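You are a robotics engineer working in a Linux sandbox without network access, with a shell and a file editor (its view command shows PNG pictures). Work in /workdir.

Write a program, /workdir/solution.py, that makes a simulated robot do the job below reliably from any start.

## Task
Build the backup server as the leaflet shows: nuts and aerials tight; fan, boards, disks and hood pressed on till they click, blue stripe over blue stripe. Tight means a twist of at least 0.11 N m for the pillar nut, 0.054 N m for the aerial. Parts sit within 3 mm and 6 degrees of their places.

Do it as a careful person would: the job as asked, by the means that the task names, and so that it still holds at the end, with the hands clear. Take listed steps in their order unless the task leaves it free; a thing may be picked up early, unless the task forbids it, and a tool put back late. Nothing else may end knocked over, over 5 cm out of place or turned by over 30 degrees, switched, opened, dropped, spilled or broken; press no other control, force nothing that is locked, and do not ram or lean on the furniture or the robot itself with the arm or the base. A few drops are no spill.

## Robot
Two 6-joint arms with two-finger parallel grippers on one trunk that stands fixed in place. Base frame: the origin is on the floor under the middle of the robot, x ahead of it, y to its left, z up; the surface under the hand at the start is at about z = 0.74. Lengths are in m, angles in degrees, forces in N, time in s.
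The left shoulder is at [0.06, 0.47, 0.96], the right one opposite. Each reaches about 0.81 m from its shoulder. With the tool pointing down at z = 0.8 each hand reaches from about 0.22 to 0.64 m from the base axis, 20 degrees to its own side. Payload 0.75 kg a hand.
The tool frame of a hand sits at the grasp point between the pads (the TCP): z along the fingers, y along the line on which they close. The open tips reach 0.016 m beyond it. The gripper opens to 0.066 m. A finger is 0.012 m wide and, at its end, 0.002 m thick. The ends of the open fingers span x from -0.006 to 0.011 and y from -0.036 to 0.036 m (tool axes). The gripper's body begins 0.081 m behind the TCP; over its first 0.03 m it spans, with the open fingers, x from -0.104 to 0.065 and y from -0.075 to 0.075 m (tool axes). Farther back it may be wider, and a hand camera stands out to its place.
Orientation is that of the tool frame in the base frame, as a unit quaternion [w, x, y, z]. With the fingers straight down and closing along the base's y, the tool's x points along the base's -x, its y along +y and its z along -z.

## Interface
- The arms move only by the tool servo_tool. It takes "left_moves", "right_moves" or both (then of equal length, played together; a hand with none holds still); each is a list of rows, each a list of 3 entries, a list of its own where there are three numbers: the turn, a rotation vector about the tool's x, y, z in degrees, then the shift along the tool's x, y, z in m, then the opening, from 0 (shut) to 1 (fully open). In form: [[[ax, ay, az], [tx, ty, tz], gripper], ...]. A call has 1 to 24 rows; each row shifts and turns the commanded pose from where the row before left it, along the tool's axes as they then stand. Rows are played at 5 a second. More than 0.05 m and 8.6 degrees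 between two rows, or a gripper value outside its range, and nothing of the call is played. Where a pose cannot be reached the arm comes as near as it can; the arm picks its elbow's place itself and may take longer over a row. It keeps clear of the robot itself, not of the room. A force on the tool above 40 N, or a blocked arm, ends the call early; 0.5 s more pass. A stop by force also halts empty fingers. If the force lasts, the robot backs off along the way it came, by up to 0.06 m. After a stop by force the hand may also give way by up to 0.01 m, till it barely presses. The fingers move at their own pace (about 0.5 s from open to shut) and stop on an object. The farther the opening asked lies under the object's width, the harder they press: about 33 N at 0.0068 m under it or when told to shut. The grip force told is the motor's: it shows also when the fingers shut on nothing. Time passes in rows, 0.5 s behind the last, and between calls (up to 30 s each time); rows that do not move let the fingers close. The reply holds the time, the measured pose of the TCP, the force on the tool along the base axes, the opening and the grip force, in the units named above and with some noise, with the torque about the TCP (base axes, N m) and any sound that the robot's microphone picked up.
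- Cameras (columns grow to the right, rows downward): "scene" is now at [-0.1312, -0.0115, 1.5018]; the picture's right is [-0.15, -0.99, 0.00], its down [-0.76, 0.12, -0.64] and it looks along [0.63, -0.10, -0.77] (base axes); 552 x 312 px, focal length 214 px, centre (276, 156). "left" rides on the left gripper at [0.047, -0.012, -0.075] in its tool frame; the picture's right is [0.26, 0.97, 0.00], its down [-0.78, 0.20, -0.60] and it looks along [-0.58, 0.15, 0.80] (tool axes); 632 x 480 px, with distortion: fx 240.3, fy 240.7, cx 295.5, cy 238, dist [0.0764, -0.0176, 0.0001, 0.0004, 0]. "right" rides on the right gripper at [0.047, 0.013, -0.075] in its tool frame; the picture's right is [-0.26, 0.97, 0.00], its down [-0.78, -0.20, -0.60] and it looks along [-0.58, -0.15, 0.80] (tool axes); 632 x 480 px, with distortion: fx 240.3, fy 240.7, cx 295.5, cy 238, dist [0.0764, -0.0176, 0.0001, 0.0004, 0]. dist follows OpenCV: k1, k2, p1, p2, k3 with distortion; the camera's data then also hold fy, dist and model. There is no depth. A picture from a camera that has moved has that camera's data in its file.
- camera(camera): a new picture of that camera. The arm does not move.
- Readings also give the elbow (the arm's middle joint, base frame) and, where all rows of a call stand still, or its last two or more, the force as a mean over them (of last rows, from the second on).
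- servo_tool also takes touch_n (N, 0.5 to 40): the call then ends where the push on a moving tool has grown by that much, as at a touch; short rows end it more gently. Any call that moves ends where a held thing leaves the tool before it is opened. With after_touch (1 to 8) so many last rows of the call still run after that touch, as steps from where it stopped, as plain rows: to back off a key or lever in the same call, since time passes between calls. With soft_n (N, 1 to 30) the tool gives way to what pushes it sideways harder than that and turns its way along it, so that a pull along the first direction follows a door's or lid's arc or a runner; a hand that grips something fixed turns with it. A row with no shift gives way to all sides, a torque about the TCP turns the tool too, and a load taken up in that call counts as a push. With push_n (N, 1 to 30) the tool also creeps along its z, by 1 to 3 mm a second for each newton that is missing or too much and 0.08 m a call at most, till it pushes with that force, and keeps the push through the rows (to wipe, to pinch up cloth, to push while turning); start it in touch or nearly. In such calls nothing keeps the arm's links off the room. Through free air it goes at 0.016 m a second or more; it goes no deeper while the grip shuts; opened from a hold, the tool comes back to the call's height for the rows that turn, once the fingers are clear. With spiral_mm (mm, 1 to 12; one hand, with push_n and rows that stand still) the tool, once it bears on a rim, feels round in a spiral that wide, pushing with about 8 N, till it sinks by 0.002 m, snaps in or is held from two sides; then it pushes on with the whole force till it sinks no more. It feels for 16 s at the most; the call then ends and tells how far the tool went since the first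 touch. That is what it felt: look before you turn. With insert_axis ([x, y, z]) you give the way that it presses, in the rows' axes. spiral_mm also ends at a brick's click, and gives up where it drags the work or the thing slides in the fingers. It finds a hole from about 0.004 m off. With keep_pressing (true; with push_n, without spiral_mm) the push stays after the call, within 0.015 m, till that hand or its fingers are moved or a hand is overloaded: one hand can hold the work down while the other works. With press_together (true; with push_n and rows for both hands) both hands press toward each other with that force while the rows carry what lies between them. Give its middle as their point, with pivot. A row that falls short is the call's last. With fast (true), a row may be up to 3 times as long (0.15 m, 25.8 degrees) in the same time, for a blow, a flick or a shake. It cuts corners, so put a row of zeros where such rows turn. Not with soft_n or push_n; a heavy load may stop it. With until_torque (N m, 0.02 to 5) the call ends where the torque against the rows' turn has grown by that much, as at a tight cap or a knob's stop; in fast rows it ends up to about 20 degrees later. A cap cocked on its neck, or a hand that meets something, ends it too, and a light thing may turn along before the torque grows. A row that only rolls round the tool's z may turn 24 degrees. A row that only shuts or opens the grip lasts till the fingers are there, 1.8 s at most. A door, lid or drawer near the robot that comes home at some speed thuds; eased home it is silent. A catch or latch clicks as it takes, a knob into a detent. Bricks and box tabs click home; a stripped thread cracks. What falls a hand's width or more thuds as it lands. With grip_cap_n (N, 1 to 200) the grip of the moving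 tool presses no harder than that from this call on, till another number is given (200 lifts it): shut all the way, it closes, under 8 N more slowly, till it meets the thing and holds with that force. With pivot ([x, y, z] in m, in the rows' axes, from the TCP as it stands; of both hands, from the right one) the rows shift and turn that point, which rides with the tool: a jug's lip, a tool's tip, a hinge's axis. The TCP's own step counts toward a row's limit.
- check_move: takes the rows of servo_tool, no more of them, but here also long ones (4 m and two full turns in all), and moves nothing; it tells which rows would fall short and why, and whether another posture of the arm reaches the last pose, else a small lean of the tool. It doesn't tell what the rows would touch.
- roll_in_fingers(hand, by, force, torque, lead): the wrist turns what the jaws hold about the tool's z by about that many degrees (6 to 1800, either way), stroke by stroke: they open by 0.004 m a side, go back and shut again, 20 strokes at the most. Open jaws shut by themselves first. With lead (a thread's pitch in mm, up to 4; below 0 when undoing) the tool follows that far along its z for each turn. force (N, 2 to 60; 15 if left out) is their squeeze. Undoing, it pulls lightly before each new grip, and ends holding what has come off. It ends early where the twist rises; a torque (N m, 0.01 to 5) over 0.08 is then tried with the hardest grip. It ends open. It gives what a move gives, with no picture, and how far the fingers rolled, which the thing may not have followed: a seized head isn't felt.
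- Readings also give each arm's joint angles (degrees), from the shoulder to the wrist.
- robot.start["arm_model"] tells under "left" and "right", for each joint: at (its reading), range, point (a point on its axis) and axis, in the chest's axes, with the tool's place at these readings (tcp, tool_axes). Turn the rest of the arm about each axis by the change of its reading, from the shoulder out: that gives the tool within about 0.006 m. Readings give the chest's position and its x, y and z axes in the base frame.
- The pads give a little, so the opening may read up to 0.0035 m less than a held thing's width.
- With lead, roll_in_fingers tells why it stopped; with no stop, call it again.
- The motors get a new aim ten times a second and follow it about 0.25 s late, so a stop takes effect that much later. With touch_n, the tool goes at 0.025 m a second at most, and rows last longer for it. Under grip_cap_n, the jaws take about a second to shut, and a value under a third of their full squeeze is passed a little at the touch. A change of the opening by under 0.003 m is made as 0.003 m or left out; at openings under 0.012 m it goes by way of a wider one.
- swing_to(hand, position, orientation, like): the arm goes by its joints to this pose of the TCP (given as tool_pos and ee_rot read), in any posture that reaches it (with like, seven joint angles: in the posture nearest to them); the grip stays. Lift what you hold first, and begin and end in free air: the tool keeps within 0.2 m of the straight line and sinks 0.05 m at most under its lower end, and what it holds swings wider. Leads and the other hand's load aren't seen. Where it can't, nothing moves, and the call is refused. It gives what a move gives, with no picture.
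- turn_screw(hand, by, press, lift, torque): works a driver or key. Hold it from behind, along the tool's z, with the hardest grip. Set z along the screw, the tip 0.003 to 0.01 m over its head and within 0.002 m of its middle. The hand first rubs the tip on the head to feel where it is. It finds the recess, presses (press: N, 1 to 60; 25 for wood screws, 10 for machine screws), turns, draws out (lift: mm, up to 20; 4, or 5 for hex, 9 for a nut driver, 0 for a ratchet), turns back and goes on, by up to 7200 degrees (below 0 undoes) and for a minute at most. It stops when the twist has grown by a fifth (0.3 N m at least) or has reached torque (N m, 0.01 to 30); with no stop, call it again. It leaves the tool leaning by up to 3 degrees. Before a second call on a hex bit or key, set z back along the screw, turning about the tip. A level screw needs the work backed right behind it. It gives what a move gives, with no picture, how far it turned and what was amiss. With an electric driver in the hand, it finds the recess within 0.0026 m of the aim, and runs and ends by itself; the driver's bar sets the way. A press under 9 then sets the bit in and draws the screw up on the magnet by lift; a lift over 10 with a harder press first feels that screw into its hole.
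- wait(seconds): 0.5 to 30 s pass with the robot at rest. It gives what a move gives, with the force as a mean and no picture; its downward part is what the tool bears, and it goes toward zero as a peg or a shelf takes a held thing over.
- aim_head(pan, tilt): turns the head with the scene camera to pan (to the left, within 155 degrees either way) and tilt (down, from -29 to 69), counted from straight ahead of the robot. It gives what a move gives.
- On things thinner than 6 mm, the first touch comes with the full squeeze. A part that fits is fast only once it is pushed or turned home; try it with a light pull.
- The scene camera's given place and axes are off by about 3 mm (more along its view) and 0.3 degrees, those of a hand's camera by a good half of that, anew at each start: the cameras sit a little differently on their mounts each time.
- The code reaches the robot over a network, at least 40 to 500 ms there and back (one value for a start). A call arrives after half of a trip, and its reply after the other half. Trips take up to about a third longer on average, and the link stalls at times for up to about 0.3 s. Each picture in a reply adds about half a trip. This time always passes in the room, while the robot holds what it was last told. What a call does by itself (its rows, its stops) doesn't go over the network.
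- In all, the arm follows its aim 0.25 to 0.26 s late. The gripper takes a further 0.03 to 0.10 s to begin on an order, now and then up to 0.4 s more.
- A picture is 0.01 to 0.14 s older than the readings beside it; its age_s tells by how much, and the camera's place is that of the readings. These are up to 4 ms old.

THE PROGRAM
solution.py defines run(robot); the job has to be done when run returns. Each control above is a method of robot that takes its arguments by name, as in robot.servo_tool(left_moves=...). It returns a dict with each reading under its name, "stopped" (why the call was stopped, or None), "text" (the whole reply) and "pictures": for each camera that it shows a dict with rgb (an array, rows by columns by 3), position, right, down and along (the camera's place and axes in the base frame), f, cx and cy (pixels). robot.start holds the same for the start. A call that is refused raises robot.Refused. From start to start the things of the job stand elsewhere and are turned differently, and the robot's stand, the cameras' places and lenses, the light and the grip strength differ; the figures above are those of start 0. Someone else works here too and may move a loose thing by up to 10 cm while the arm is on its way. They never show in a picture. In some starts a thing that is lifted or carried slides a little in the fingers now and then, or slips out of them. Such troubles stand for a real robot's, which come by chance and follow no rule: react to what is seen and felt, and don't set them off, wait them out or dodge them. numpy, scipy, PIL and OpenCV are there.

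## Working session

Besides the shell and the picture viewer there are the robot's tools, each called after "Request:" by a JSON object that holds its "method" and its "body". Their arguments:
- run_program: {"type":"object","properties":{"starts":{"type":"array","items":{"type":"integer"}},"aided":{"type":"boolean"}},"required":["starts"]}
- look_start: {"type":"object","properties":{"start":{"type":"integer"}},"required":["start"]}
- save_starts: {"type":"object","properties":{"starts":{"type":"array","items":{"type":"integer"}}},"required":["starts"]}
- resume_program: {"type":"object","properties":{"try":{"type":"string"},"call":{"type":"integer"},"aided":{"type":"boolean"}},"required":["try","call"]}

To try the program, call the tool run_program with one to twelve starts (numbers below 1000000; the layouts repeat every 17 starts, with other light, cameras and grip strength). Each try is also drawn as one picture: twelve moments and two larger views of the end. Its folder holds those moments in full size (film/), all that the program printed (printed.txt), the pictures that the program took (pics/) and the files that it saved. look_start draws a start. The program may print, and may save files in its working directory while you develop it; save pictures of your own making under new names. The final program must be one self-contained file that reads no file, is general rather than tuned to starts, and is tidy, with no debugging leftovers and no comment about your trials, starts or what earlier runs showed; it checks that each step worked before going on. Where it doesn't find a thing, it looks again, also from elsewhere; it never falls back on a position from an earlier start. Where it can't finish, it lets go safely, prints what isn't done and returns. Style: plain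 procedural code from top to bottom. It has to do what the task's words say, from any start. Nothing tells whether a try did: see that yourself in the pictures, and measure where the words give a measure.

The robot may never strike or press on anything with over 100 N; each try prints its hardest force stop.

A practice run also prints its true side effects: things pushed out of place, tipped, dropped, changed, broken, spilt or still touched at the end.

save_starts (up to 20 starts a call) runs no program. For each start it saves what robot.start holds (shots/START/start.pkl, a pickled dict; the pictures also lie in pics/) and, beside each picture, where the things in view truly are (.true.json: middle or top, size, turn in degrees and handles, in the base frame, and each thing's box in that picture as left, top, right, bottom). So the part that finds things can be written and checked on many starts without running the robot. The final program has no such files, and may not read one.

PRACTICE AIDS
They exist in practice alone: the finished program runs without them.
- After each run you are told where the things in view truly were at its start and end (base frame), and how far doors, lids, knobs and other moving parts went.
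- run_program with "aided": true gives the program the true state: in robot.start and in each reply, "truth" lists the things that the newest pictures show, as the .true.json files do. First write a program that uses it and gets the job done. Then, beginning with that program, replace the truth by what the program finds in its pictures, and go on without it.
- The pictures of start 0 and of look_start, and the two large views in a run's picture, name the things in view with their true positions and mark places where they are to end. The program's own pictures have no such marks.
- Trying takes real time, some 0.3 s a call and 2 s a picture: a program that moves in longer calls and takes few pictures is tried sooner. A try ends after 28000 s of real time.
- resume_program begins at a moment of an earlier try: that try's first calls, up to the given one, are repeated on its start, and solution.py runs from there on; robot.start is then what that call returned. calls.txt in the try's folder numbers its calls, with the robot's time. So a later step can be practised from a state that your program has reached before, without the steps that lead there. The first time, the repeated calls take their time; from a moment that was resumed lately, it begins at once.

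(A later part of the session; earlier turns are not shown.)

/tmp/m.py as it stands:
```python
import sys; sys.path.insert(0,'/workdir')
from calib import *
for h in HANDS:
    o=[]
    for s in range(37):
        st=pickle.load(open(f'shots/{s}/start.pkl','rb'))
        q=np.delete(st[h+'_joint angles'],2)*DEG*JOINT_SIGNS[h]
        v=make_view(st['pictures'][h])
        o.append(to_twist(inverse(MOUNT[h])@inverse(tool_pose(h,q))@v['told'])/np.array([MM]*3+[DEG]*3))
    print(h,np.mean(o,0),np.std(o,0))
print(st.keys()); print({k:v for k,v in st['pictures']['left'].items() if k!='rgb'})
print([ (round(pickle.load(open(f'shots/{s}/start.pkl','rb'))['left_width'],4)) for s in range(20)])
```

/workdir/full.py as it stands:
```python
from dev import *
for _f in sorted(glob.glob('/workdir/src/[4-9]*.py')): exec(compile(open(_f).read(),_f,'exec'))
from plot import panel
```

```bash
cd /workdir; cat src/65_ways.py src/70_fitting.py src/80_job.py; cat exp/dev.py exp/fitlog.py; cat build.py lg.sh; ls exp
```

```text
# ---------------------------------------------------------------- bringing things to where they are needed

def hop(name, fitting, room=None):
    """Takes a part and, unless that grip serves to fit it, sets it down where a better one is to be had."""
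    stance, hand, grip, target = next_hop(name, fitting, room)
    if held_by(hand) != name:
        pick(hand, name, stance, grip)
        rise(hand, 0.03)
        look(hand)
    if target is not None:
        put(hand, target)


def set_down(name):
    hop(name, fitting_costs(name), room_map([name]))


def askew(hand):
    """True if the held part has slid so far between the pads that it needs a new grip."""
    name, grip = held_by(hand), ARMS[hand]["grip"]
    off = to_twist(inverse(grip["pads"]) @ grip["pose"] @ NODES[name]["pose"] @ grip["pads"])
    shifts, turns = (2.5 * MM, 4 * DEG) if kind_of(name) in RODS else (6 * MM, 10 * DEG)
    return name != "hood" and kind_of(name) not in EDGE_ON and (abs(off[0]) > shifts or abs(off[4]) > turns)


def fetch(name):
    """Takes a part in a grip that serves to fit it. Gives the hand."""
    for hand in HANDS:
        if held_by(hand) not in (None, name):
            set_down(held_by(hand))
    for _ in range(7):
        hop(name, fitting_costs(name))
        hand = holder_of(name)
        if hand and askew(hand):
            set_down(name)
        elif hand:
            return hand
    raise Trouble("the " + name + " does not come to hand")


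def clear_way(path):
    """Moves the parts that lie in the way of the case."""
    beside, now = room_beside(path), room_beside(path[:1])
    held = [name for name in map(held_by, HANDS) if name and name != "hood" and kind_of(name) not in EDGE_ON]
    for name in held + sorted(movable_parts(), key=lambda name: kind_of(name) in RODS):
        gap, start = (footprint_room(name, pose_of(name), room) for room in (beside, now))
        if name in held or gap < min(0.012, start - 0.002):
            hop(name, fitting_costs_at(path[-1], name), np.minimum(beside - 0.008, room_map([name])))


def bring_case(names, stay_toll=-SLIDE_TOLL):
    """Slides the case to where these parts can be fitted."""
    for _ in range(5):
        path = plan_case_path(names, stay_toll)
        if len(path) > 1:
            clear_way(path)
        while path is not None and len(path) > 1:
            path = slide_case(path)
        if path is not None:
            return
        stay_toll = -SLIDE_TOLL
    raise Trouble("the case does not slide")


# ---------------------------------------------------------------- fitting a held part

# How far over its seat a part first meets what guides it (mm), the parts that click home, and the twists that are tight.
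ENTRIES = {"processor": 3, "heat sink": 11, "nut": 7, "fan": 3.6, "wireless card": 7.1, "memory": 7.1, "disk": 17.1,
           "hood": 12.6, "aerial": 6.8}
CLICKING = ("fan", "wireless card", "memory", "disk", "hood")
TIGHT = {"nut": 0.11, "aerial": 0.054}
STROKE = 155 * DEG


def choose_seat(hand, name):
    """Of the turns with which the held part fits its seat, the easiest for this hand, in the frame of what takes it."""
    base, seat = SEATS[name]
    seats = seat @ seat_turns(name)
    costs = grip_costs(name, pose_of(base) @ seats, [grip is ARMS[hand]["grip"] for grip in GRIPS[kind_of(name)]])
    costs = costs[:, HANDS.index(hand)].min(1)
    if kind_of(name) in RODS:
        costs += 0.3 * readings_for(hand, pose_of(base) @ seats @ ARMS[hand]["grip"]["pose"])[:, 5]
    return seats[costs.argmin()]


def off_seat(name, seat):
    """The twist from a part's seat to the part."""
    return to_twist(inverse(seat) @ between(SEATS[name][0], name))


def over(hand, seat, height):
    """The joint readings at which the held part is this high over its seat."""
    return holding(hand, pose_of(SEATS[held_by(hand)][0]) @ seat @ shift(z=height))


def line_up(hand, seat, height):
    """Holds the part this high over its seat, going by pictures that show both."""
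    base = SEATS[held_by(hand)][0]
    travel(hand, raised(hand, over(hand, seat, height), 0.03))
    loosen(root_of(base), creep(0.5, 0.3))
    look(hand, base)
    move(hand, [over(hand, seat, height + 3 * MM)], 6 * MM)
    look(hand, base)
    settle(hand, over(hand, seat, height), 1.0 * MM)


def side_view(hand):
    """The joint readings at which the other hand's camera best sees the held part from the side, or None."""
    name, watcher = held_by(hand), other(hand)
    points = apply(pose_of(name), balls_of(name)[:, :3])
    points = points[points[:, 2] < points[:, 2].min() + 0.035]
    eyes = np.array([frame(p=points.mean(0)) @ bearing @ spin(Y, dip * DEG) @ shift(z=-distance) @ twirl @ spin(X, -20 * DEG)
                     for bearing in spins(18) for dip in (118, 130) for distance in (0.2, 0.25, 0.3) for twirl in spins(8)])
    tools = eyes @ inverse(MOUNTS[watcher])
    joints, balls = readings_for(watcher, tools), hand_balls(FULL_WIDTH)
    holder = apply(pose_of(hand), hand_balls(ARMS[hand]["width"])[:, :3])
    aside = (tools[:, 1, 3] - pose_of(hand)[1, 3]) * np.sign(SHOULDERS[watcher][1])
    best, most = None, 0
    for i in np.flatnonzero((joint_room(joints) > 6 * DEG) & (aside > 0.05) & (tools[:, 2, 2] < -0.25)):
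        gap = norm(apply(tools[i], balls[::3, None, :3]) - holder[::3]).min()
        if gap > 0.06 and clearance(tools[i], balls, [watcher]) > 0.02:
            eye = inverse(eyes[i])
            seen = apply(eye, points)
            bodies = [(shape, eye @ pose) for shape, pose in bodies_before(watcher, name)]
            clear = (cast(seen / seen[:, 2:], bodies, eye[:3, 2])[0] > seen[:, 2]).mean()
            worth = clear * (0.4 + abs(eyes[i, :3, 2] @ pose_of(hand)[:3, 1])) * (2 - tools[i, 2, 2]) / norm(seen.mean(0))
            best, most = (joints[i], worth) if worth > most else (best, most)
    return best


def watch(hand):
    """Learns from the other hand's camera how the held part stands to its seat."""
    name, watcher, joints = held_by(hand), other(hand), side_view(hand)
    if joints is not None:
        set_width(watcher, FULL_WIDTH)
        travel(watcher, joints)
        loosen("case", creep(1, 0.5))
        view = look(watcher, SEATS[name][0])
        notice(view, name, slip(hand, 3, 6))
        park(watcher)


def push_down(hand, seat, height, force, rows=3):
    """Brings the held part to this height over its seat, pushing straight down with this force. Gives where it got to."""
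    name = held_by(hand)
    lever = pose_of(name)[:3, 3] - pose_of(hand)[:3, 3]
    glide(hand, over(hand, seat, height), rows, np.r_[-force * Z, np.cross(lever, -force * Z)])
    return off_seat(name, seat)


def follow_down(hand, seat):
    """Lets a part that has found its guide slide down it. True if it comes near its seat."""
    name = held_by(hand)
    for force in (3, 3, 3, 5, 8):
        height = off_seat(name, seat)[2]
        if height > 2.5 * MM:
            push_down(hand, seat, max(height - 5 * MM, 0), force)
    return off_seat(name, seat)[2] < 3.8 * MM or clicked()


def enter(hand, seat):
    """Touches the part down lightly, each time a little elsewhere, till it goes in. Gives the seat as it was felt."""
    name = held_by(hand)
    kind, entry, correction = kind_of(name), ENTRIES[kind_of(name)] * MM, np.zeros(6)
    line_up(hand, seat, entry + 3 * MM)
    SESSION["heard"] = ""
    for attempt in range(12):
        if attempt % 4 == 2 and (kind in EDGE_ON + ("hood",) or attempt > 4):
            watch(hand)
        elif attempt % 4 == 2:
            loosen("case", creep(1, 0.5))
            look(hand, SEATS[name][0])
        aim = seat @ shift(*turn(Z, 2.4 * attempt) @ X * (0.2 * MM * attempt * (attempt % 4 != 2)))
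        off = push_down(hand, aim @ from_twist(correction), entry - 3 * MM, 2, 5) + correction
        felt = aim @ shift(*off[:2])
        if kind in RODS and off[2] < entry + (0.2 * attempt - 1.3) * MM:
            return felt
        if kind not in RODS and off[2] < entry - 1.3 * MM and follow_down(hand, felt):
            return felt
        correction -= 0.4 * np.clip(off, -3 * MM, 3 * MM) * (1, 1, 0, 0, 0, 0)
        glide(hand, over(hand, seat, entry + 2 * MM), 4)
    raise Trouble("the " + name + " does not go in")


def clicked():
    return "snap" in SESSION["heard"] or "click" in SESSION["heard"]


def press_home(hand, seat, felt):
    """Pushes the held part home and lets it go."""
    name = held_by(hand)
    base, clicks = SEATS[name][0], kind_of(name) in CLICKING
    for force in (9, 14, 19, 24, 29, 33) if clicks else (5,):
        if not clicked():
            height = push_down(hand, felt, 0, force)[2]
    if not clicked() and height > 2.5 * MM:
        raise Trouble("the " + name + " does not go down")
    let_go(hand, base)
    note(name, base, seat, spread(0.3, 0.3))
    rise(hand, 0.03)
    view = look(hand, base)
    if clicks and not clicked():
        raise Trouble("the " + name + " has not clicked")
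    if not clicks and notice(view, name, spread(1.5, 2)) and norm(off_seat(name, seat) * LEVERS) > 4 * MM:
        attach(name, None)
        raise Trouble("the " + name + " is off its seat")
    note(name, base, seat, spread(0.3, 0.3))


def twist_on(hand):
    """The torque against a roll to the right, as the motors tell it."""
    return -ARMS[hand]["torque"] @ pose_of(hand)[:3, 2]


def steady_twist(hand):
    """The mean twist over some small further steps."""
    twists = []
    for _ in range(4):
        roll(hand, ARMS[hand]["aim"][5] + 3 * DEG)
        twists.append(twist_on(hand))
    return np.mean(twists)


def take_again(hand, name):
    """Opens the hand, turns it back and closes it on a rod that stands on its stud. Gives the wrist's own friction."""
    grip = ARMS[hand]["grip"]
    roll(hand, -STROKE, grip["opening"])
    friction = -twist_on(hand)
    loosen(root_of(name), creep(1, 1))
    look(hand, SEATS[name][0])
    goals = readings_for(hand, pose_of(name) @ spins(72) @ grip["pose"] @ shift(-0.7 * MM))
    settle(hand, goals[np.abs(goals[:, 5] + STROKE).argmin()], 1.0 * MM)
    close_on(hand, name, grip)
    return friction


def screw_home(hand, seat):
    """Turns the held rod down its thread, stroke by stroke, till the pads slip on it with a twist that is tight."""
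    name = held_by(hand)
    base, tight = SEATS[name][0], TIGHT[kind_of(name)]
    roll(hand, STROKE)
    relax(hand)
    note(name, base, seat @ shift(z=1.5 * MM), spread(0.1, 0.1))
    frictions, twists = [0.06], []
    for _ in range(14):
        frictions.append(take_again(hand, name))
        for end in (-0.35, 0.3, 0.92):
            roll(hand, end * STROKE)
            if twist_on(hand) - np.mean(frictions) > 0.5 * tight + 0.025:
                twists.append(steady_twist(hand) - np.mean(frictions))
            if sum(twist > tight + 0.01 for twist in twists) > 1 or sum(twist > 0.8 * tight + 0.01 for twist in twists) > 3:
                relax(hand)
                set_width(hand, ARMS[hand]["grip"]["opening"])
                note(name, base, seat, spread(0.1, 0.1))
                rise(hand, 0.04)
                return
    raise Trouble("the " + name + " does not get tight")


def take_in_place(name):
    """Grips a part that is on its seat but not yet fast. Gives the hand."""
    poses = stances(name)[0]
    costs = grip_costs(name, poses, [grip["fits"] for grip in GRIPS[kind_of(name)]])
    if not np.isfinite(costs.min()):
        raise Trouble("the " + name + " is out of reach")
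    stance, h, g = np.unravel_index(costs.argmin(), costs.shape)
    pick(HANDS[h], name, poses[stance], GRIPS[kind_of(name)][g])
    return HANDS[h]


def fit(name):
    if in_place(name):
        hand = take_in_place(name)
        seat = felt = between(SEATS[name][0], name)
    else:
        hand = fetch(name)
        seat = choose_seat(hand, name)
        felt = enter(hand, seat)
    if kind_of(name) in RODS:
        screw_home(hand, seat)
    else:
        press_home(hand, seat, felt)


# ---------------------------------------------------------------- the job

def step_back():
    """After a step has gone wrong: frees the hands of what is fixed and lifts them clear."""
    for hand in HANDS:
        if held_by(hand) == "case":
            release_case(hand)
        if not held_by(hand) and ARMS[hand]["opening"] == 0:
            set_width(hand, ARMS[hand]["width"] + 0.01)
        if clearance(pose_of(hand), moving_balls(hand), [hand]) < 0.015:
            rise(hand, 0.04)


def build_in(name):
    """Fits one part, trying anew when something goes wrong. True if it is home."""
    names = list(SEATS)[list(SEATS).index(name):]
    setbacks = 0
    for attempt in range(10):
        try:
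            if attempt:
                step_back()
            for lost in sorted(SESSION["astray"]):
                find(lost)
            if setbacks % 3 == 2:
                bring_case([name] + names, 3)
            elif not in_place(name) and (name == "processor" or work_costs(pose_of("case")[None], [name])[0] > 2.5):
                bring_case(names)
            fit(name)
            return True
        except (Trouble, SESSION["robot"].Refused) as trouble:
            print("Setback with the " + name + ":", trouble)
            setbacks += not SESSION["astray"]
    return False


def lower_and_open(hand):
    """Lets go of a part where it is, as low as it will go."""
    for _ in range(30):
        if clearance(pose_of(hand), moving_balls(hand), [hand]) > 6 * MM:
            glide(hand, raised(hand, ARMS[hand]["joints"], -8 * MM), 2)
    let_go(hand, None)
    rise(hand, 0.05)


def withdraw():
    """Leaves the hands empty and clear of the work."""
    for hand in HANDS:
        for step in (step_back, lambda: held_by(hand) and set_down(held_by(hand)),
                     lambda: held_by(hand) and lower_and_open(hand), lambda: park(hand)):
            try:
                step()
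            except (Trouble, SESSION["robot"].Refused) as trouble:
                print("Setback in withdrawing:", trouble)


def run(robot):
    wake_arms(robot)
    undone = list(SEATS)
    try:
        first_survey()
        for name in SEATS:
            if build_in(name):
                undone.remove(name)
            elif not in_place(name):
                break
    except (Trouble, robot.Refused) as trouble:
        print("Cannot begin:", trouble)
    withdraw()
    print("Not done: " + ", ".join(undone) if undone else "The server is built.")
# ---- development harness (not part of the final program)
import pickle, time, os
_LOG=[None]; _N=[0]; _TRUTH={}
KIND={'server case':'case','server hood':'hood','slotted holder':'card holder','peg holder':'peg holder','cooling fan':'fan','pillar nut':'nut','heat sink':'heat sink','processor':'processor','aerial':'aerial','hard disk':'disk','memory module':'memory','wireless card':'wireless card'}
np.set_printoptions(precision=2,suppress=True,linewidth=200)
def log(*a):
    if _LOG[0] is None: _LOG[0]=open('log.txt','a')
    _LOG[0].write(' '.join(map(str,('[%d]'%_N[0],)+a))+'\n'); _LOG[0].flush()
def say(*a): log(*a); print(*a)
def tw(T): t=to_twist(T); return np.round(np.r_[t[:3]/MM,t[3:]/DEG],1)
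class Spy:
    def __init__(s,r): s.r=r; s.start=r.start; s.Refused=r.Refused
    def __getattr__(s,k):
        def f(**kw):
            _N[0]+=1; rep=getattr(s.r,k)(**kw)
            if rep.get('truth') is not None and rep.get('pictures'): _TRUTH['now']=rep['truth']
            lines=[l for l in rep.get('text','').replace('. ','.\n').split('\n') if any(w in l.lower() for w in ('click','snap','thud','crack','sound','heard','left the','slid','slip'))]
            if rep.get('stopped') or lines: log('   <%s>'%k,rep.get('stopped'),lines)
            return rep
        return f
def save(tag):
    pickle.dump((NODES,DOUBT,ARMS,{k:v for k,v in SESSION.items() if k!='robot'},_N[0]),open('ck_%s.pkl'%tag.replace(' ','_'),'wb')); log('CHECKPOINT',tag,'call',_N[0])
def load(robot,path):
    n,d,a,s,c=pickle.load(open(path,'rb')); NODES.update(n); DOUBT[:]=d; ARMS.update(a)
    for h in HANDS:
        if held_by(h): ARMS[h]['grip']=next(g for g in GRIPS[kind_of(held_by(h))] if np.allclose(g['pose'],ARMS[h]['grip']['pose']))
    pass; SESSION.update(dict(astray=set(),dim=set(),taken=set()),**s); SESSION.update(robot=Spy(robot),heard=""); _N[0]=c
def truth(name):
    ts=[t for t in _TRUTH.get('now',[]) if KIND.get(t['name'])==kind_of(name)]
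    if not ts or name not in NODES: return None
    c=apply(pose_of(name),(shape_of(name)['low']+shape_of(name)['high'])/2); t=min(ts,key=lambda t:norm(t['centre']-c))
    return 'true %s yaw %s tilt %s est-true %s'%(t['centre'],t['yaw'],t['tilt'],np.round((c-t['centre'])/MM,0))
_notice=notice; _take_view=take_view; _fit_thing=fit_thing; _LAST={}
def fit_thing(view,name,*a,**k):
    _LAST['fit']=f=_fit_thing(view,name,*a,**k); return f
def notice(view,name,*a,**k):
    r=_notice(view,name,*a,**k); f=_LAST['fit']
    if view.get('call')==_N[0] and not SESSION.get('quiet'):
        log('   see',name,r,f and 'share %.2f n %d surprise %.1f %s'%(f['share'],len(f['edges']['points']),f['surprise'],np.round(np.r_[f['twist'][:3]/MM,f['twist'][3:]/DEG],1)))
        if f:
            im=view.setdefault('drawn',cv2.resize(view['rgb'][...,::-1],None,fx=2,fy=2,interpolation=cv2.INTER_CUBIC)); e=f['edges']
            for p,w in zip(project(view,apply(f['pose'],e['points'])),edge_misfit(view,e,f['pose'],1.0)[1]):
                cv2.circle(im,tuple(int(v) for v in np.round((p+0.5)*16-4)),8,(0,255,0) if w>0.3 else (255,0,255),-1,cv2.LINE_AA,3)
            cv2.imwrite('see_%04d.jpg'%_N[0],im)
    return r
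def take_view(hand):
    v=_take_view(hand); v['call']=_N[0]; return v
def state(h): a=ARMS[h]; return 'F %s T %s w %.1f sq %.0f'%(a['force'],a['torque'],a['width']/MM,a['squeeze'])
def _wrap(fname,after=None):
    f=globals()[fname]
    def g(*a,**k):
        d=lambda x: x if isinstance(x,str) else ('lean %s w %.0f'%(x['lean'],x['width']/MM) if isinstance(x,dict) else (np.round(np.r_[x[:3,3]/MM,heading(x)/DEG,np.arccos(np.clip(x[2,2],-1,1))/DEG]).astype(int) if getattr(x,'shape',0)==(4,4) else (x if np.isscalar(x) else '.')))
        log(fname,*[d(x) for x in a]); t=time.time(); r=f(*a,**k)
        if after: log('  ',fname,'done %.0fs'%(time.time()-t),after(*a))
        return r
    globals()[fname]=g
_wrap('pick',lambda h,n,*a:(state(h),tw(NODES[n]['pose']@ARMS[h]['grip']['pose'])))
_wrap('put',lambda h,*a:state(h)); _wrap('let_go',lambda h,*a:state(h)); _wrap('plan_case_path',lambda *a:''); _wrap('next_hop',lambda *a:'')
def rel(n,seat): t=off_seat(n,seat); return np.round(np.r_[t[:3]/MM,t[3:]/DEG],1)
def inhand(h): return tw(NODES[held_by(h)]['pose']@ARMS[h]['grip']['pose']) if held_by(h) else None
_roll=roll
def roll(h,angle,*a):
    r=_roll(h,angle,*a); log('     roll %.0f twist %.2f w %.1f'%(angle/DEG,twist_on(h),ARMS[h]['width']/MM)); return r
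_push=push_down
def push_down(h,seat,height,force,*a):
    r=_push(h,seat,height,force,*a); n=held_by(h); log('     push to %.1f %dN ->'%(height/MM,force),rel(n,SEATS[n][1])[:3],np.round(r[3:]/DEG,1),state(h)); return r
_watch=watch
def watch(h):
    n=held_by(h); a=rel(n,SEATS[n][1]); _watch(h); log('   WATCH',n,a,'->',rel(n,SEATS[n][1]))
_wrap('take_again',lambda h,n,*a:(state(h),np.round(between(h,n)[:3,3]/MM,1),truth(n)))
_wrap('line_up',lambda h,*a:inhand(h)); _wrap('find',lambda n:(np.round(pose_of(n)[:3,3]/MM),truth(n))); _wrap('lose'); _wrap('set_down'); _wrap('step_back')
_wrap('slide_case',lambda p:(tw(inverse(pose_of('case'))@p[-1]),truth('case')))
_on_table=on_table
def on_table(n,s):
    _on_table(n,s)
    if holder_of(n): h=holder_of(n); log('     sliding',np.round(np.r_[pose_of(n)[:3,3]/MM,heading(pose_of(n))/DEG]),inhand(h),state(h))
_build_in=build_in
def build_in(n):
    t=time.time(); c=_N[0]; r=_build_in(n); log('BUILT',n,r,'calls',_N[0]-c,'real %.0f'%(time.time()-t),truth(n)); save('done '+n); return r
_print=print
def print(*a): log('PRINT',*a); _print('[%d]'%_N[0],*a)
def say(*a): print(*a)
_wake=wake_arms
def wake_arms(r): _wake(Spy(r))
_survey=first_survey
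def first_survey(): _survey(); save('survey')
import sys,glob
parts=[open(f).read() for f in sorted(glob.glob('/workdir/src/*.py'))]
for f in sys.argv[1:]: parts.append('\n\n'+open(f).read())
open('/workdir/solution.py','w').write(''.join(parts))
compile(''.join(parts),'solution.py','exec')
#!/bin/bash
# lg.sh RUN from to [all]
f=$(ls -d runs/$1*)/log.txt
if [ -z "$4" ]; then
awk -F'[][]' -v a=$2 -v b=$3 '$2>=a && $2<=b' $f | grep -v "see .* True share 0.[5-9].*surprise [0-2]" | grep -v "let_go\|next_hop\|plan_case_path \.\|step_back\|  roll " | sed 's/  */ /g; s/array(//g' | cut -c1-150
else awk -F'[][]' -v a=$2 -v b=$3 '$2>=a && $2<=b' $f | sed 's/  */ /g; s/array(//g' | cut -c1-150; fi
dev.py
e_aer.py
e_body.py
e_case.py
e_close.py
e_deck.py
e_fine.py
e_fit.py
e_nut.py
e_nut2.py
e_nut3.py
e_slide.py
fitlog.py
rollx.py
t_ctl.py
t_ctl2.py
t_ctl3.py
t_drag.py
t_survey.py
```

View /workdir/start0/pics/000_scene.png

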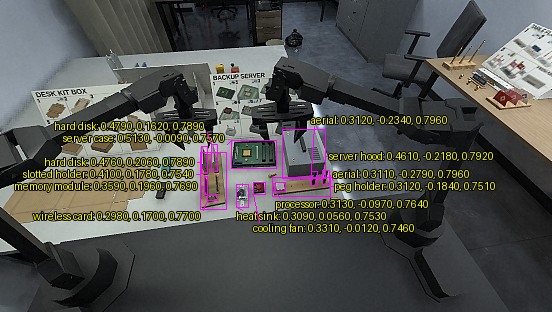

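```bash
cd /workdir; ls runs | tail -8; ls runs/042_start1 | grep -v see_ | head -40; ./lg.sh 042_start1 0 330 | head -150; cat rp.py m.py mock.py
```

```text
038_start11
039_start11
040_start11
041_start11
042_start0
042_start1
042_start2
042_start3
calls.txt
ck_done_aerial_1.pkl
ck_done_disk_1.pkl
ck_done_disk_2.pkl
ck_done_fan.pkl
ck_done_heat_sink.pkl
ck_done_hood.pkl
ck_done_memory_1.pkl
ck_done_memory_2.pkl
ck_done_nut_1.pkl
ck_done_nut_2.pkl
ck_done_processor.pkl
ck_done_wireless_card.pkl
ck_survey.pkl
film
film.png
log.txt
pics
printed.txt
solution.py
[19] CHECKPOINT survey call 19
[19] plan_case_path done 12s 
[19] pick left heat sink [392 9 740 -95 0] lean 0 w 46
[31] pick done 27s ('F [-2. 0.9 3.8] T [ 0.14 0. -0.05] w 45.4 sq 30', [ 0.7, -0. , -4.2, -0. , 0.4, -0. ]))
[33] put left [332 366 740 0 0]
[43] put done 20s F [ 1.4 -1.2 -2.3] T [0.06 0.02 0. ] w 56.2 sq 0
[43] pick left fan [375 126 740 161 0] lean 0 w 46
[54] pick done 16s ('F [ 3.3 -3.6 -0.2] T [ 0.06 0. -0.01] w 45.0 sq 31', [-0.1, -0. , 1.4, 0. , -0. , 0. ]))
[56] put left [320 234 740 0 0]
[66] put done 23s F [-0.5 -0.4 -2.7] T [-0.05 -0.02 0.04] w 55.8 sq 0
[66] slide_case .
[66] pick right case [562 -16 740 -83 0] lean 32 w 16
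[80] pick done 22s ('F [ 5.3 7. -0.2] T [-0.26 0.13 -0.16] w 15.8 sq 31', [-0.3, -0. , -0. , 0. , -0.1, 0. ]))
[82] see case True share 0.48 n 739 surprise 0.8 [-0.3 -0.9 1.2 -0.1 0.8 1.2]
[82] sliding [572. -0. 740. -83.] [-1. -0.3 0.3 -1.3 0. -0.6] F [ -8.5 -12.7 6.2] T [ 0.3 -0.03 0.25] w 16.2 sq 31
[86] slide_case done 33s ([ -79. , -170. , -0.1, 0. , -0. , -29.8]), 'true [0.568, -0.002, 0.757] yaw -83.0 tilt 0 est-true [4. 1. 0.]')
[86] plan_case_path done 6s 
[86] slide_case .
[86] pick right case [572 -1 740 -83 0] lean 32 w 16
[98] pick done 29s ('F [-1.2 0.1 1. ] T [-0.09 0.12 -0.03] w 15.8 sq 31', [-1.2, 0. , 0.7, -0. , -0. , 0. ]))
[100] sliding [581. 14. 740. -83.] [-0.7 0.1 1.1 1. 0.3 -0.5] F [ -9.5 -13.4 7.4] T [ 0.3 -0.12 0.21] w 16.2 sq 31
[104] slide_case done 40s ([ -72.3, -194.7, -0. , 0. , -0. , -29.6]), 'true [0.579, 0.013, 0.757] yaw -83.0 tilt 0 est-true [3. 1. 0.]')
[104] plan_case_path done 7s 
[104] slide_case .
[104] pick left case [582 14 740 -83 0] lean 24 w 10
[118] pick done 32s ('F [-6.5 6.5 3.7] T [-0.12 -0.13 -0.11] w 9.4 sq 31', [-0.4, -0. , 0.7, -0. , -0.1, -0. ]))
[120] sliding [569. 27. 740. -82.] [-0.3 0.2 0.7 0.8 -0.3 -0.5] F [ 9.5 -10.1 -4.4] T [0. 0.1 0.19] w 9.4 sq 30
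[122] sliding [554. 47. 740. -83.] [-0.2 0.2 0.8 1.1 -0.5 -0.4] F [ 6.7 -8.4 -4.3] T [-0.12 0.01 0.21] w 9.4 sq 31
[124] sliding [534. 61. 740. -82.] [-0.1 0.3 0.9 1.3 -0.4 -0.7] F [ 8.9 -6.3 -3.8] T [-0.02 0.06 0.32] w 9.4 sq 31
[126] sliding [508. 66. 740. -79.] [-0. 0.5 1.1 1.7 -0.3 -2.5] F [ 8.5 -2.4 -3.1] T [-0.09 -0.12 0.44] w 9.7 sq 31
[130] slide_case done 58s ([ -20.9, -148.7, 0. , -0. , -0. , -18.1]), 'true [0.504, 0.066, 0.757] yaw -81.0 tilt 0 est-true [4. 0. 0.]')
[130] plan_case_path done 5s 
[130] slide_case .
[130] pick left case [508 66 740 -80 0] lean 16 w 10
[139] pick done 21s ('F [-5.6 6.6 0.2] T [-0.02 -0.1 -0.03] w 9.4 sq 31', [-0.7, -0. , 2. , -0. , 0.1, 0. ]))
[141] sliding [498. 69. 740. -88.] [-1.2 0.3 1.6 0.8 -0.3 -0.9] F [ 7.9 -7.2 -0.9] T [0.01 0.03 0.46] w 9.4 sq 31
[143] sliding [471. 74. 740. -90.] [-0.8 0.1 1.7 -0.1 -1. -0.2] F [10. -6.8 1. ] T [ 0.09 0.14 -0.12] w 9.4 sq 31
[145] sliding [437. 73. 740. -90.] [-0.5 0. 1.7 -0.1 -1.1 -0.1] F [ 8.6 -2.7 0.3] T [ 0.06 -0.14 0.04] w 9.4 sq 31
[147] sliding [409. 70. 740. -91.] [-0.2 0.1 1.7 -0. -0.8 -0.1] F [ 8.8 -2.7 -0.3] T [-0.03 -0.18 0. ] w 9.4 sq 31
[149] sliding [ 390. 69. 740. -101.] [-0. 0.2 1.8 0.3 -0.8 -0.5] F [ 8.4 -3.3 0.9] T [ 0.09 -0.09 0.23] w 9.4 sq 30
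[151] sliding [ 379. 67. 740. -111.] [ 0.1 0.7 1.6 1.5 -0.6 -4.3] F [ 6.4 -3.4 1.1] T [0.01 0.11 0.48] w 10.1 sq 31
[153] sliding [ 378. 67. 740. -111.] [-0.1 0.9 1.5 2.1 -0.3 -6.6] F [ 0.1 3.3 11.6] T [ 0.07 -0.12 0.64] w 10.8 sq 31
[157] slide_case done 66s ([ 0.5, 2.1, -0. , 0. , -0. , -3.8]), 'true [0.375, 0.068, 0.757] yaw -112.0 tilt 0 est-true [ 3. -0. 0.]')
[157] pick left processor [342 -78 762 -98 0] lean -16 w 38
[167] pick done 21s ('F [ 1.6 -5.1 0.4] T [ 0.02 -0.04 -0.02] w 36.4 sq 31', [ 1.2, 0. , -0.2, 0. , -0.1, 0. ]))
[169] line_up left [-33 0 17 0 0] 0.006
[177] line_up done 21s [ 1. 0.2 -0.8 0.5 -1.1 0.1]
[178] push to 0.0 2N -> [ 0.2 -0.5 1.1] [ 0. -0.1 -0.3] F [-2.3 2.1 8.1] T [-0.03 -0.04 0.07] w 36.4 sq 31
[179] push to 0.0 5N -> [ 0.1 -0.2 0.9] [ 0.3 0.4 -0.8] F [-0.8 0.2 12.4] T [-0.12 -0.12 0. ] w 36.4 sq 31
[183] BUILT processor True calls 164 real 390 true [0.387, 0.099, 0.76] yaw -112.0 tilt 0 est-true [ 4. -1. -0.]
[183] CHECKPOINT done processor call 183
[183] pick left heat sink [331 366 740 0 0] lean 0 w 46
[190] pick done 15s ('F [1.3 0.2 8.5] T [-0.16 0.2 -0.15] w 45.0 sq 31', [-0.3, 0. , -0.9, 0. , 0.1, -0. ]))
[192] line_up left [-33 0 22 0 0] 0.013999999999999999
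[197] line_up done 14s [-1. 0.1 -0.9 0. 0.2 -0.2]
[198] push to 8.0 2N -> [-0.9 -1.2 4.6] [-0.4 0.3 0.1] F [ 0.4 -1.3 1.5] T [ 0.04 -0.04 0.05] w 45.0 sq 31
[199] push to 0.0 3N -> [-1.3 -0.6 -0.7] [-0.2 0.1 0.2] F [ 2.3 -2.6 8.7] T [ 0.14 0.25 -0.02] w 45.0 sq 31
[200] push to 0.0 5N -> [-0.9 -0.9 -0.1] [ 0.3 0.1 -0.1] F [ 2.2 -1.8 -1.8] T [-0.02 -0.09 0.07] w 45.0 sq 30
[204] BUILT heat sink True calls 21 real 44 true [0.387, 0.099, 0.775] yaw -112.0 tilt 0 est-true [ 4. -1. 0.]
[204] CHECKPOINT done heat sink call 204
[204] pick right nut 1 [ 353 -267 744 69 82] lean -67 w 15
[216] pick done 28s ('F [ 1. 1.1 19.9] T [0.27 0.74 0.04] w 14.4 sq 31', [ 1. , 0. , 4.1, -0. , 0.5, -0. ]))
[218] see nut 1 True share 0.37 n 56 surprise 5.3 [-0. 1.6 -0.4 1.7 0.8 0. ]
[218] put right [500 78 740 75 0]
[221] see nut 1 True share 0.34 n 55 surprise 1.5 [-0.3 0.3 -0. 0.3 0.5 0. ]
[228] see nut 1 True share 0.67 n 64 surprise 4.7 [-5.6 2.1 2.7 -0. -0. 0.1]
[228] put done 24s F [ 4.4 4.5 -4.9] T [0.03 0. 0.01] w 24.5 sq 0
[228] pick left nut 1 [ 496 75 740 -120 0] lean 0 w 15
[236] see nut 1 True share 0.46 n 56 surprise 2.0 [ 0.8 -0.2 0.3 -0.1 0. 0. ]
[242] pick done 25s ('F [-7.8 6.8 1.2] T [-0.03 -0.08 -0.05] w 14.4 sq 32', [-0.8, -0. , -2. , -0. , -0.2, 0. ]))
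[244] see nut 1 True share 0.47 n 36 surprise 0.8 [-0.5 -0.1 -0.3 -0.1 0.1 -0. ]
[244] line_up left [-33 -44 26 180 0] 0.01
[248] see nut 1 True share 0.49 n 38 surprise 1.8 [ 0.3 0.1 -0. 0.2 0.6 0. ]
[253] line_up done 24s [-1.1 -0.1 -1.6 -0.1 0.7 0. ]
[254] push to 4.0 2N -> [-0.1 -0.4 3.9] [ 0.1 0. -0.1] F [-0.7 1.2 5. ] T [ 0.06 -0.12 0.03] w 14.4 sq 31
[256] take_again left nut 1
[262] take_again done 9s ('F [ 0. -1.4 1.3] T [ 0.11 0.11 -0.05] w 14.4 sq 31', [ 1.3, -0.3, 39.9]), 'true [0.346, 0.115, 0.787] yaw 156.0 tilt 0 est-
[265] take_again left nut 1
[270] take_again done 8s ('F [ 1.2 -4.4 0.2] T [-0.08 -0.1 0.01] w 14.8 sq 31', [ 0.2, -0.5, 40.1]), 'true [0.349, 0.117, 0.786] yaw -143.0 tilt 0 est
[273] take_again left nut 1
[276] take_again done 6s ('F [ 1.5 -2.8 -0.2] T [ 0.1 -0.12 -0.05] w 14.4 sq 31', [ 0.5, -0.4, 40.3]), 'true [0.348, 0.119, 0.786] yaw -80.0 tilt 0 es
[279] take_again left nut 1
[284] take_again done 8s ('F [-3.5 2.6 2.8] T [ 0.12 -0.06 0.05] w 14.8 sq 30', [ 0.5, 0.1, 39.6]), 'true [0.349, 0.12, 0.785] yaw -16.0 tilt 0 est-tr
[287] take_again left nut 1
[294] take_again done 10s ('F [ 3.6 -2.5 0.7] T [0.08 0.15 0.07] w 14.4 sq 32', [ 0.9, -0.1, 39.7]), 'true [0.349, 0.12, 0.784] yaw 48.0 tilt 0 est-tr
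[297] take_again left nut 1
[301] take_again done 9s ('F [-2.4 2.1 3.8] T [-0.04 -0.11 -0.03] w 14.8 sq 31', [ 1.3, -0.6, 38.3]), 'true [0.348, 0.12, 0.784] yaw 113.0 tilt 0 est-
[304] take_again left nut 1
[309] take_again done 11s ('F [-4.6 2.2 0.9] T [-0.07 -0.14 0.01] w 14.4 sq 31', [ 1. , -0.7, 40.3]), 'true [0.347, 0.121, 0.783] yaw 176.0 tilt 0 est
[316] take_again left nut 1
[320] take_again done 7s ('F [ 4.1 -3.4 0.2] T [ 0.02 -0.12 0.09] w 14.8 sq 31', [ 0.3, -0.9, 40.5]), 'true [0.347, 0.121, 0.783] yaw 43.0 tilt 0 est-
[328] BUILT nut 1 True calls 124 real 282 true [0.347, 0.121, 0.783] yaw 43.0 tilt 0 est-true [ 4. -1. 0.]
[328] CHECKPOINT done nut 1 call 328
[328] pick left nut 2 [ 341 -156 758 147 81] lean -38 w 15
from full import *
def picfile(run,n):
    run=glob.glob('runs/'+run+'*')[0]
    P=sorted(glob.glob(run+'/pics/*.png'),key=lambda f:int(f.split('/')[-1].split('_')[0])); C=[int(l.split()[0].strip(':.')) for l in open(run+'/calls.txt') if 'camera' in l]
    return P[len(P)-len(C)+C.index(n)][:-4]
def restore(run,tag):
    n,d,a,s,c=pickle.load(open(glob.glob('runs/'+run+'*')[0]+'/ck_%s.pkl'%tag,'rb')); NODES.clear(); NODES.update(n); DOUBT[:]=d; ARMS.update(a); SESSION.update(s)
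def getview(run,n,width=0.066):
    f=picfile(run,n); p=loadpic(f); hand=f.split('_')[-1]; v=make_view(p)
    v.update(hand=hand,width=width,joints=joints_for(hand,v['told']@inverse(MOUNTS[hand])),age=p.get('age_s')); return recall(v)
def tw(T): t=to_twist(T); return np.round(np.r_[t[:3]/MM,t[3:]/DEG],1)
import sys,cv2,glob
from mont import mont
# usage: m.py run cols scale n[:x0,y0,x1,y1] ...   (n = call number; prefix r for raw picture)
run,cols,sc=sys.argv[1],int(sys.argv[2]),float(sys.argv[3]); ims=[]; box=None
run=glob.glob('runs/'+run+'*')[0]
def raw(n):
    P=sorted(glob.glob(run+'/pics/*.png'),key=lambda f:int(f.split('/')[-1].split('_')[0])); C=[int(l.split()[0].strip(':.')) for l in open(run+'/calls.txt') if 'camera' in l]
    return P[len(P)-len(C)+C.index(n)]
for a in sys.argv[4:]:
    n,*b=a.split(':')
    if b: box=[int(v) for v in b[0].split(',')] if b[0] else None
    if n[0]=='r':
        im=cv2.resize(cv2.imread(raw(int(n[1:]))),None,fx=2,fy=2,interpolation=cv2.INTER_CUBIC)
    else: im=cv2.imread(run+'/see_%04d.jpg'%int(n))
    if box: im=im[2*box[1]:2*box[3],2*box[0]:2*box[2]]
    im=cv2.resize(im,None,fx=sc/2,fy=sc/2,interpolation=cv2.INTER_AREA if sc<2 else cv2.INTER_CUBIC); cv2.putText(im,n,(5,20),0,0.6,(0,255,255),2); ims.append(im)
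mont(ims,'v/a.png',cols)
exec(open('/workdir/dev.py').read())
for _f in sorted(glob.glob('/workdir/src/[4-9]*.py')): exec(compile(open(_f).read(),_f,'exec'))
import time, copy
exec(open('t_plan.py').read().split("def picture")[1].split("def simulate")[0].join(["def picture",""]))
GRIP0={k:[g['cost'] for g in v] for k,v in GRIPS.items()}
ST={}
def lead(h,j,w): return np.zeros(6)
def yielding(h,j,w): ST['force']=-w[2]; return np.zeros(6)
def hold_still(h): pass
def ctx():
    import inspect
    return '/'.join(f.function for f in inspect.stack()[2:7][::-1] if f.function not in('send','move','glide','g'))
def play(hand,rows,aim):
    ST['calls']+=(len(rows)+23)//24; ST['rows']+=len(rows); a=ARMS[hand]; T=tool_pose(hand,a['aim']); P=[]
    for r in rows: T=T@from_twist(np.r_[r[1],np.array(r[0])*DEG]); P.append(T)
    Q=joints_for(hand,np.array(P)); Q[:,5]=np.clip(Q[:,5],-3.2,3.2); room=joint_room(Q).min()
    if room<-3*DEG: ST['warn'].append('limit %.0f j%d %s %s'%(room/DEG,np.minimum(Q-JOINT_LOW,JOINT_HIGH-Q).min(0).argmin()+1,ST['name'],ctx()))
    if a['opening']>0: a['width']=a['opening']*FULL_WIDTH
    c=ctx(); free=any(w in c for w in('travel','park'))
    gap=clearance(true_poses(hand,Q),moving_balls(hand) if free else hand_balls(a['width']),[hand]+([ST.get('pick')] if a['opening']==0 and not held_by(hand) else []))
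    if gap.min()<-1.5*MM and not(free and gap[0]<0): ST['warn'].append('gap %.1f %s %s'%(gap.min()/MM,ST['name'],c))
    a['aim']=aim; a['joints']=aim.copy(); stand_at(hand,a['joints'])
    if ST.pop('force',0)>13: SESSION['heard']='snap'
def close_on(h,n,g): ST['pick']=n; ARMS[h]['width']=g['width']-1.2*MM; set_width(h,0); ST['grips']+=1
def look(h,*n): ST['calls']+=1; ST['looks']+=1
def look_round(*a): pass
def notice(*a,**k): return None
def twist_on(h): return 0.06*np.sign(ARMS[h]['joints'][5]+2.6) if ST['grips']<8 else 0.25*np.sign(ARMS[h]['joints'][5]+2.6)*(ARMS[h]['opening']==0)
def first_survey(): pass
def wake_arms(r): pass
def print(*a,**k): ST['out'].append('{'+' '.join(map(str,a))+'}')
_pick,_put,_slide,_fit,_enter=pick,put,slide_case,fit,enter
def pick(h,n,s,g):
    ST['out'].append('%s:%s%d%s'%(n[:4],h[0],g['lean'],'@%d'%(g['pads'][0,3]*1000) if n=='case' else '')); _pick(h,n,s,g)
def put(h,T): ST['ex'].append((held_by(h),T,(255,0,255))); ST['out'].append('v'); _put(h,T)
def slide_case(p):
    r=_slide(p); T=pose_of('case'); ST['ex'].append(('case',T,(0,160,0))); ST['out'].append('->%.2f,%.2f,%d'%(*T[:2,3],heading(T)/DEG)); return r
def fit(n): ST['name']=n; _fit(n)
def enter(h,s):
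    ST['grips']=0; r=_enter(h,s)
    if WATCH and kind_of(held_by(h)) in EDGE_ON+('hood',):
        glide(h,over(h,s,(ENTRIES[kind_of(held_by(h))]+3)*MM),3); ST['out'].append('W' if side_view(h) is not None else 'NOWATCH'); watch(h)
    return r
WATCH=os.environ.get('WATCH')
class R: Refused=KeyboardInterrupt
def loadw(s):
    n,d,S=pickle.load(open(f'/tmp/world{s}.pkl','rb')); NODES.clear(); NODES.update(n); DOUBT[:]=d; SESSION.update(S,robot=R,heard='',astray=set(),dim=set(),taken=set())
    for k,v in GRIPS.items():
        for g,c in zip(v,GRIP0[k]): g['cost']=c
    for h in HANDS:
        q=joints_for(h,frame(DOWN,(0.28,SHOULDERS[h][1],1.04))); ARMS[h]=dict(opening=1.0,load=0.0,slack=np.zeros((2,6)),joints=q,aim=q,width=0.066); stand_at(h,q)
def simulate(s):
    loadw(s); base=pickle.dumps(NODES); ST.update(calls=0,rows=0,looks=0,warn=[],out=[],ex=[],name='',grips=0); t0=time.time()
    run(R)
    sys.stdout.write('%d %s | calls %d rows %d est %.0fs cpu %.0f\n'%(s,' '.join(ST['out']).replace('wire:l0 memo:l0 memo:l0 disk:l0 disk:l0','cards').replace('{The server is built.}','OK'),ST['calls'],ST['rows'],ST['calls']*0.8+ST['rows']*0.2,time.time()-t0))
    for w in list(dict.fromkeys(ST['warn']))[:6]: sys.stdout.write('      '+w+'\n')
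    sys.stdout.flush(); NODES.clear(); NODES.update(pickle.loads(base)); return picture(ST['ex'],str(s))
if __name__=='__main__':
    for s in map(int,sys.argv[1:]): cv2.imwrite(f'/tmp/plan{s}.png',simulate(s))
```

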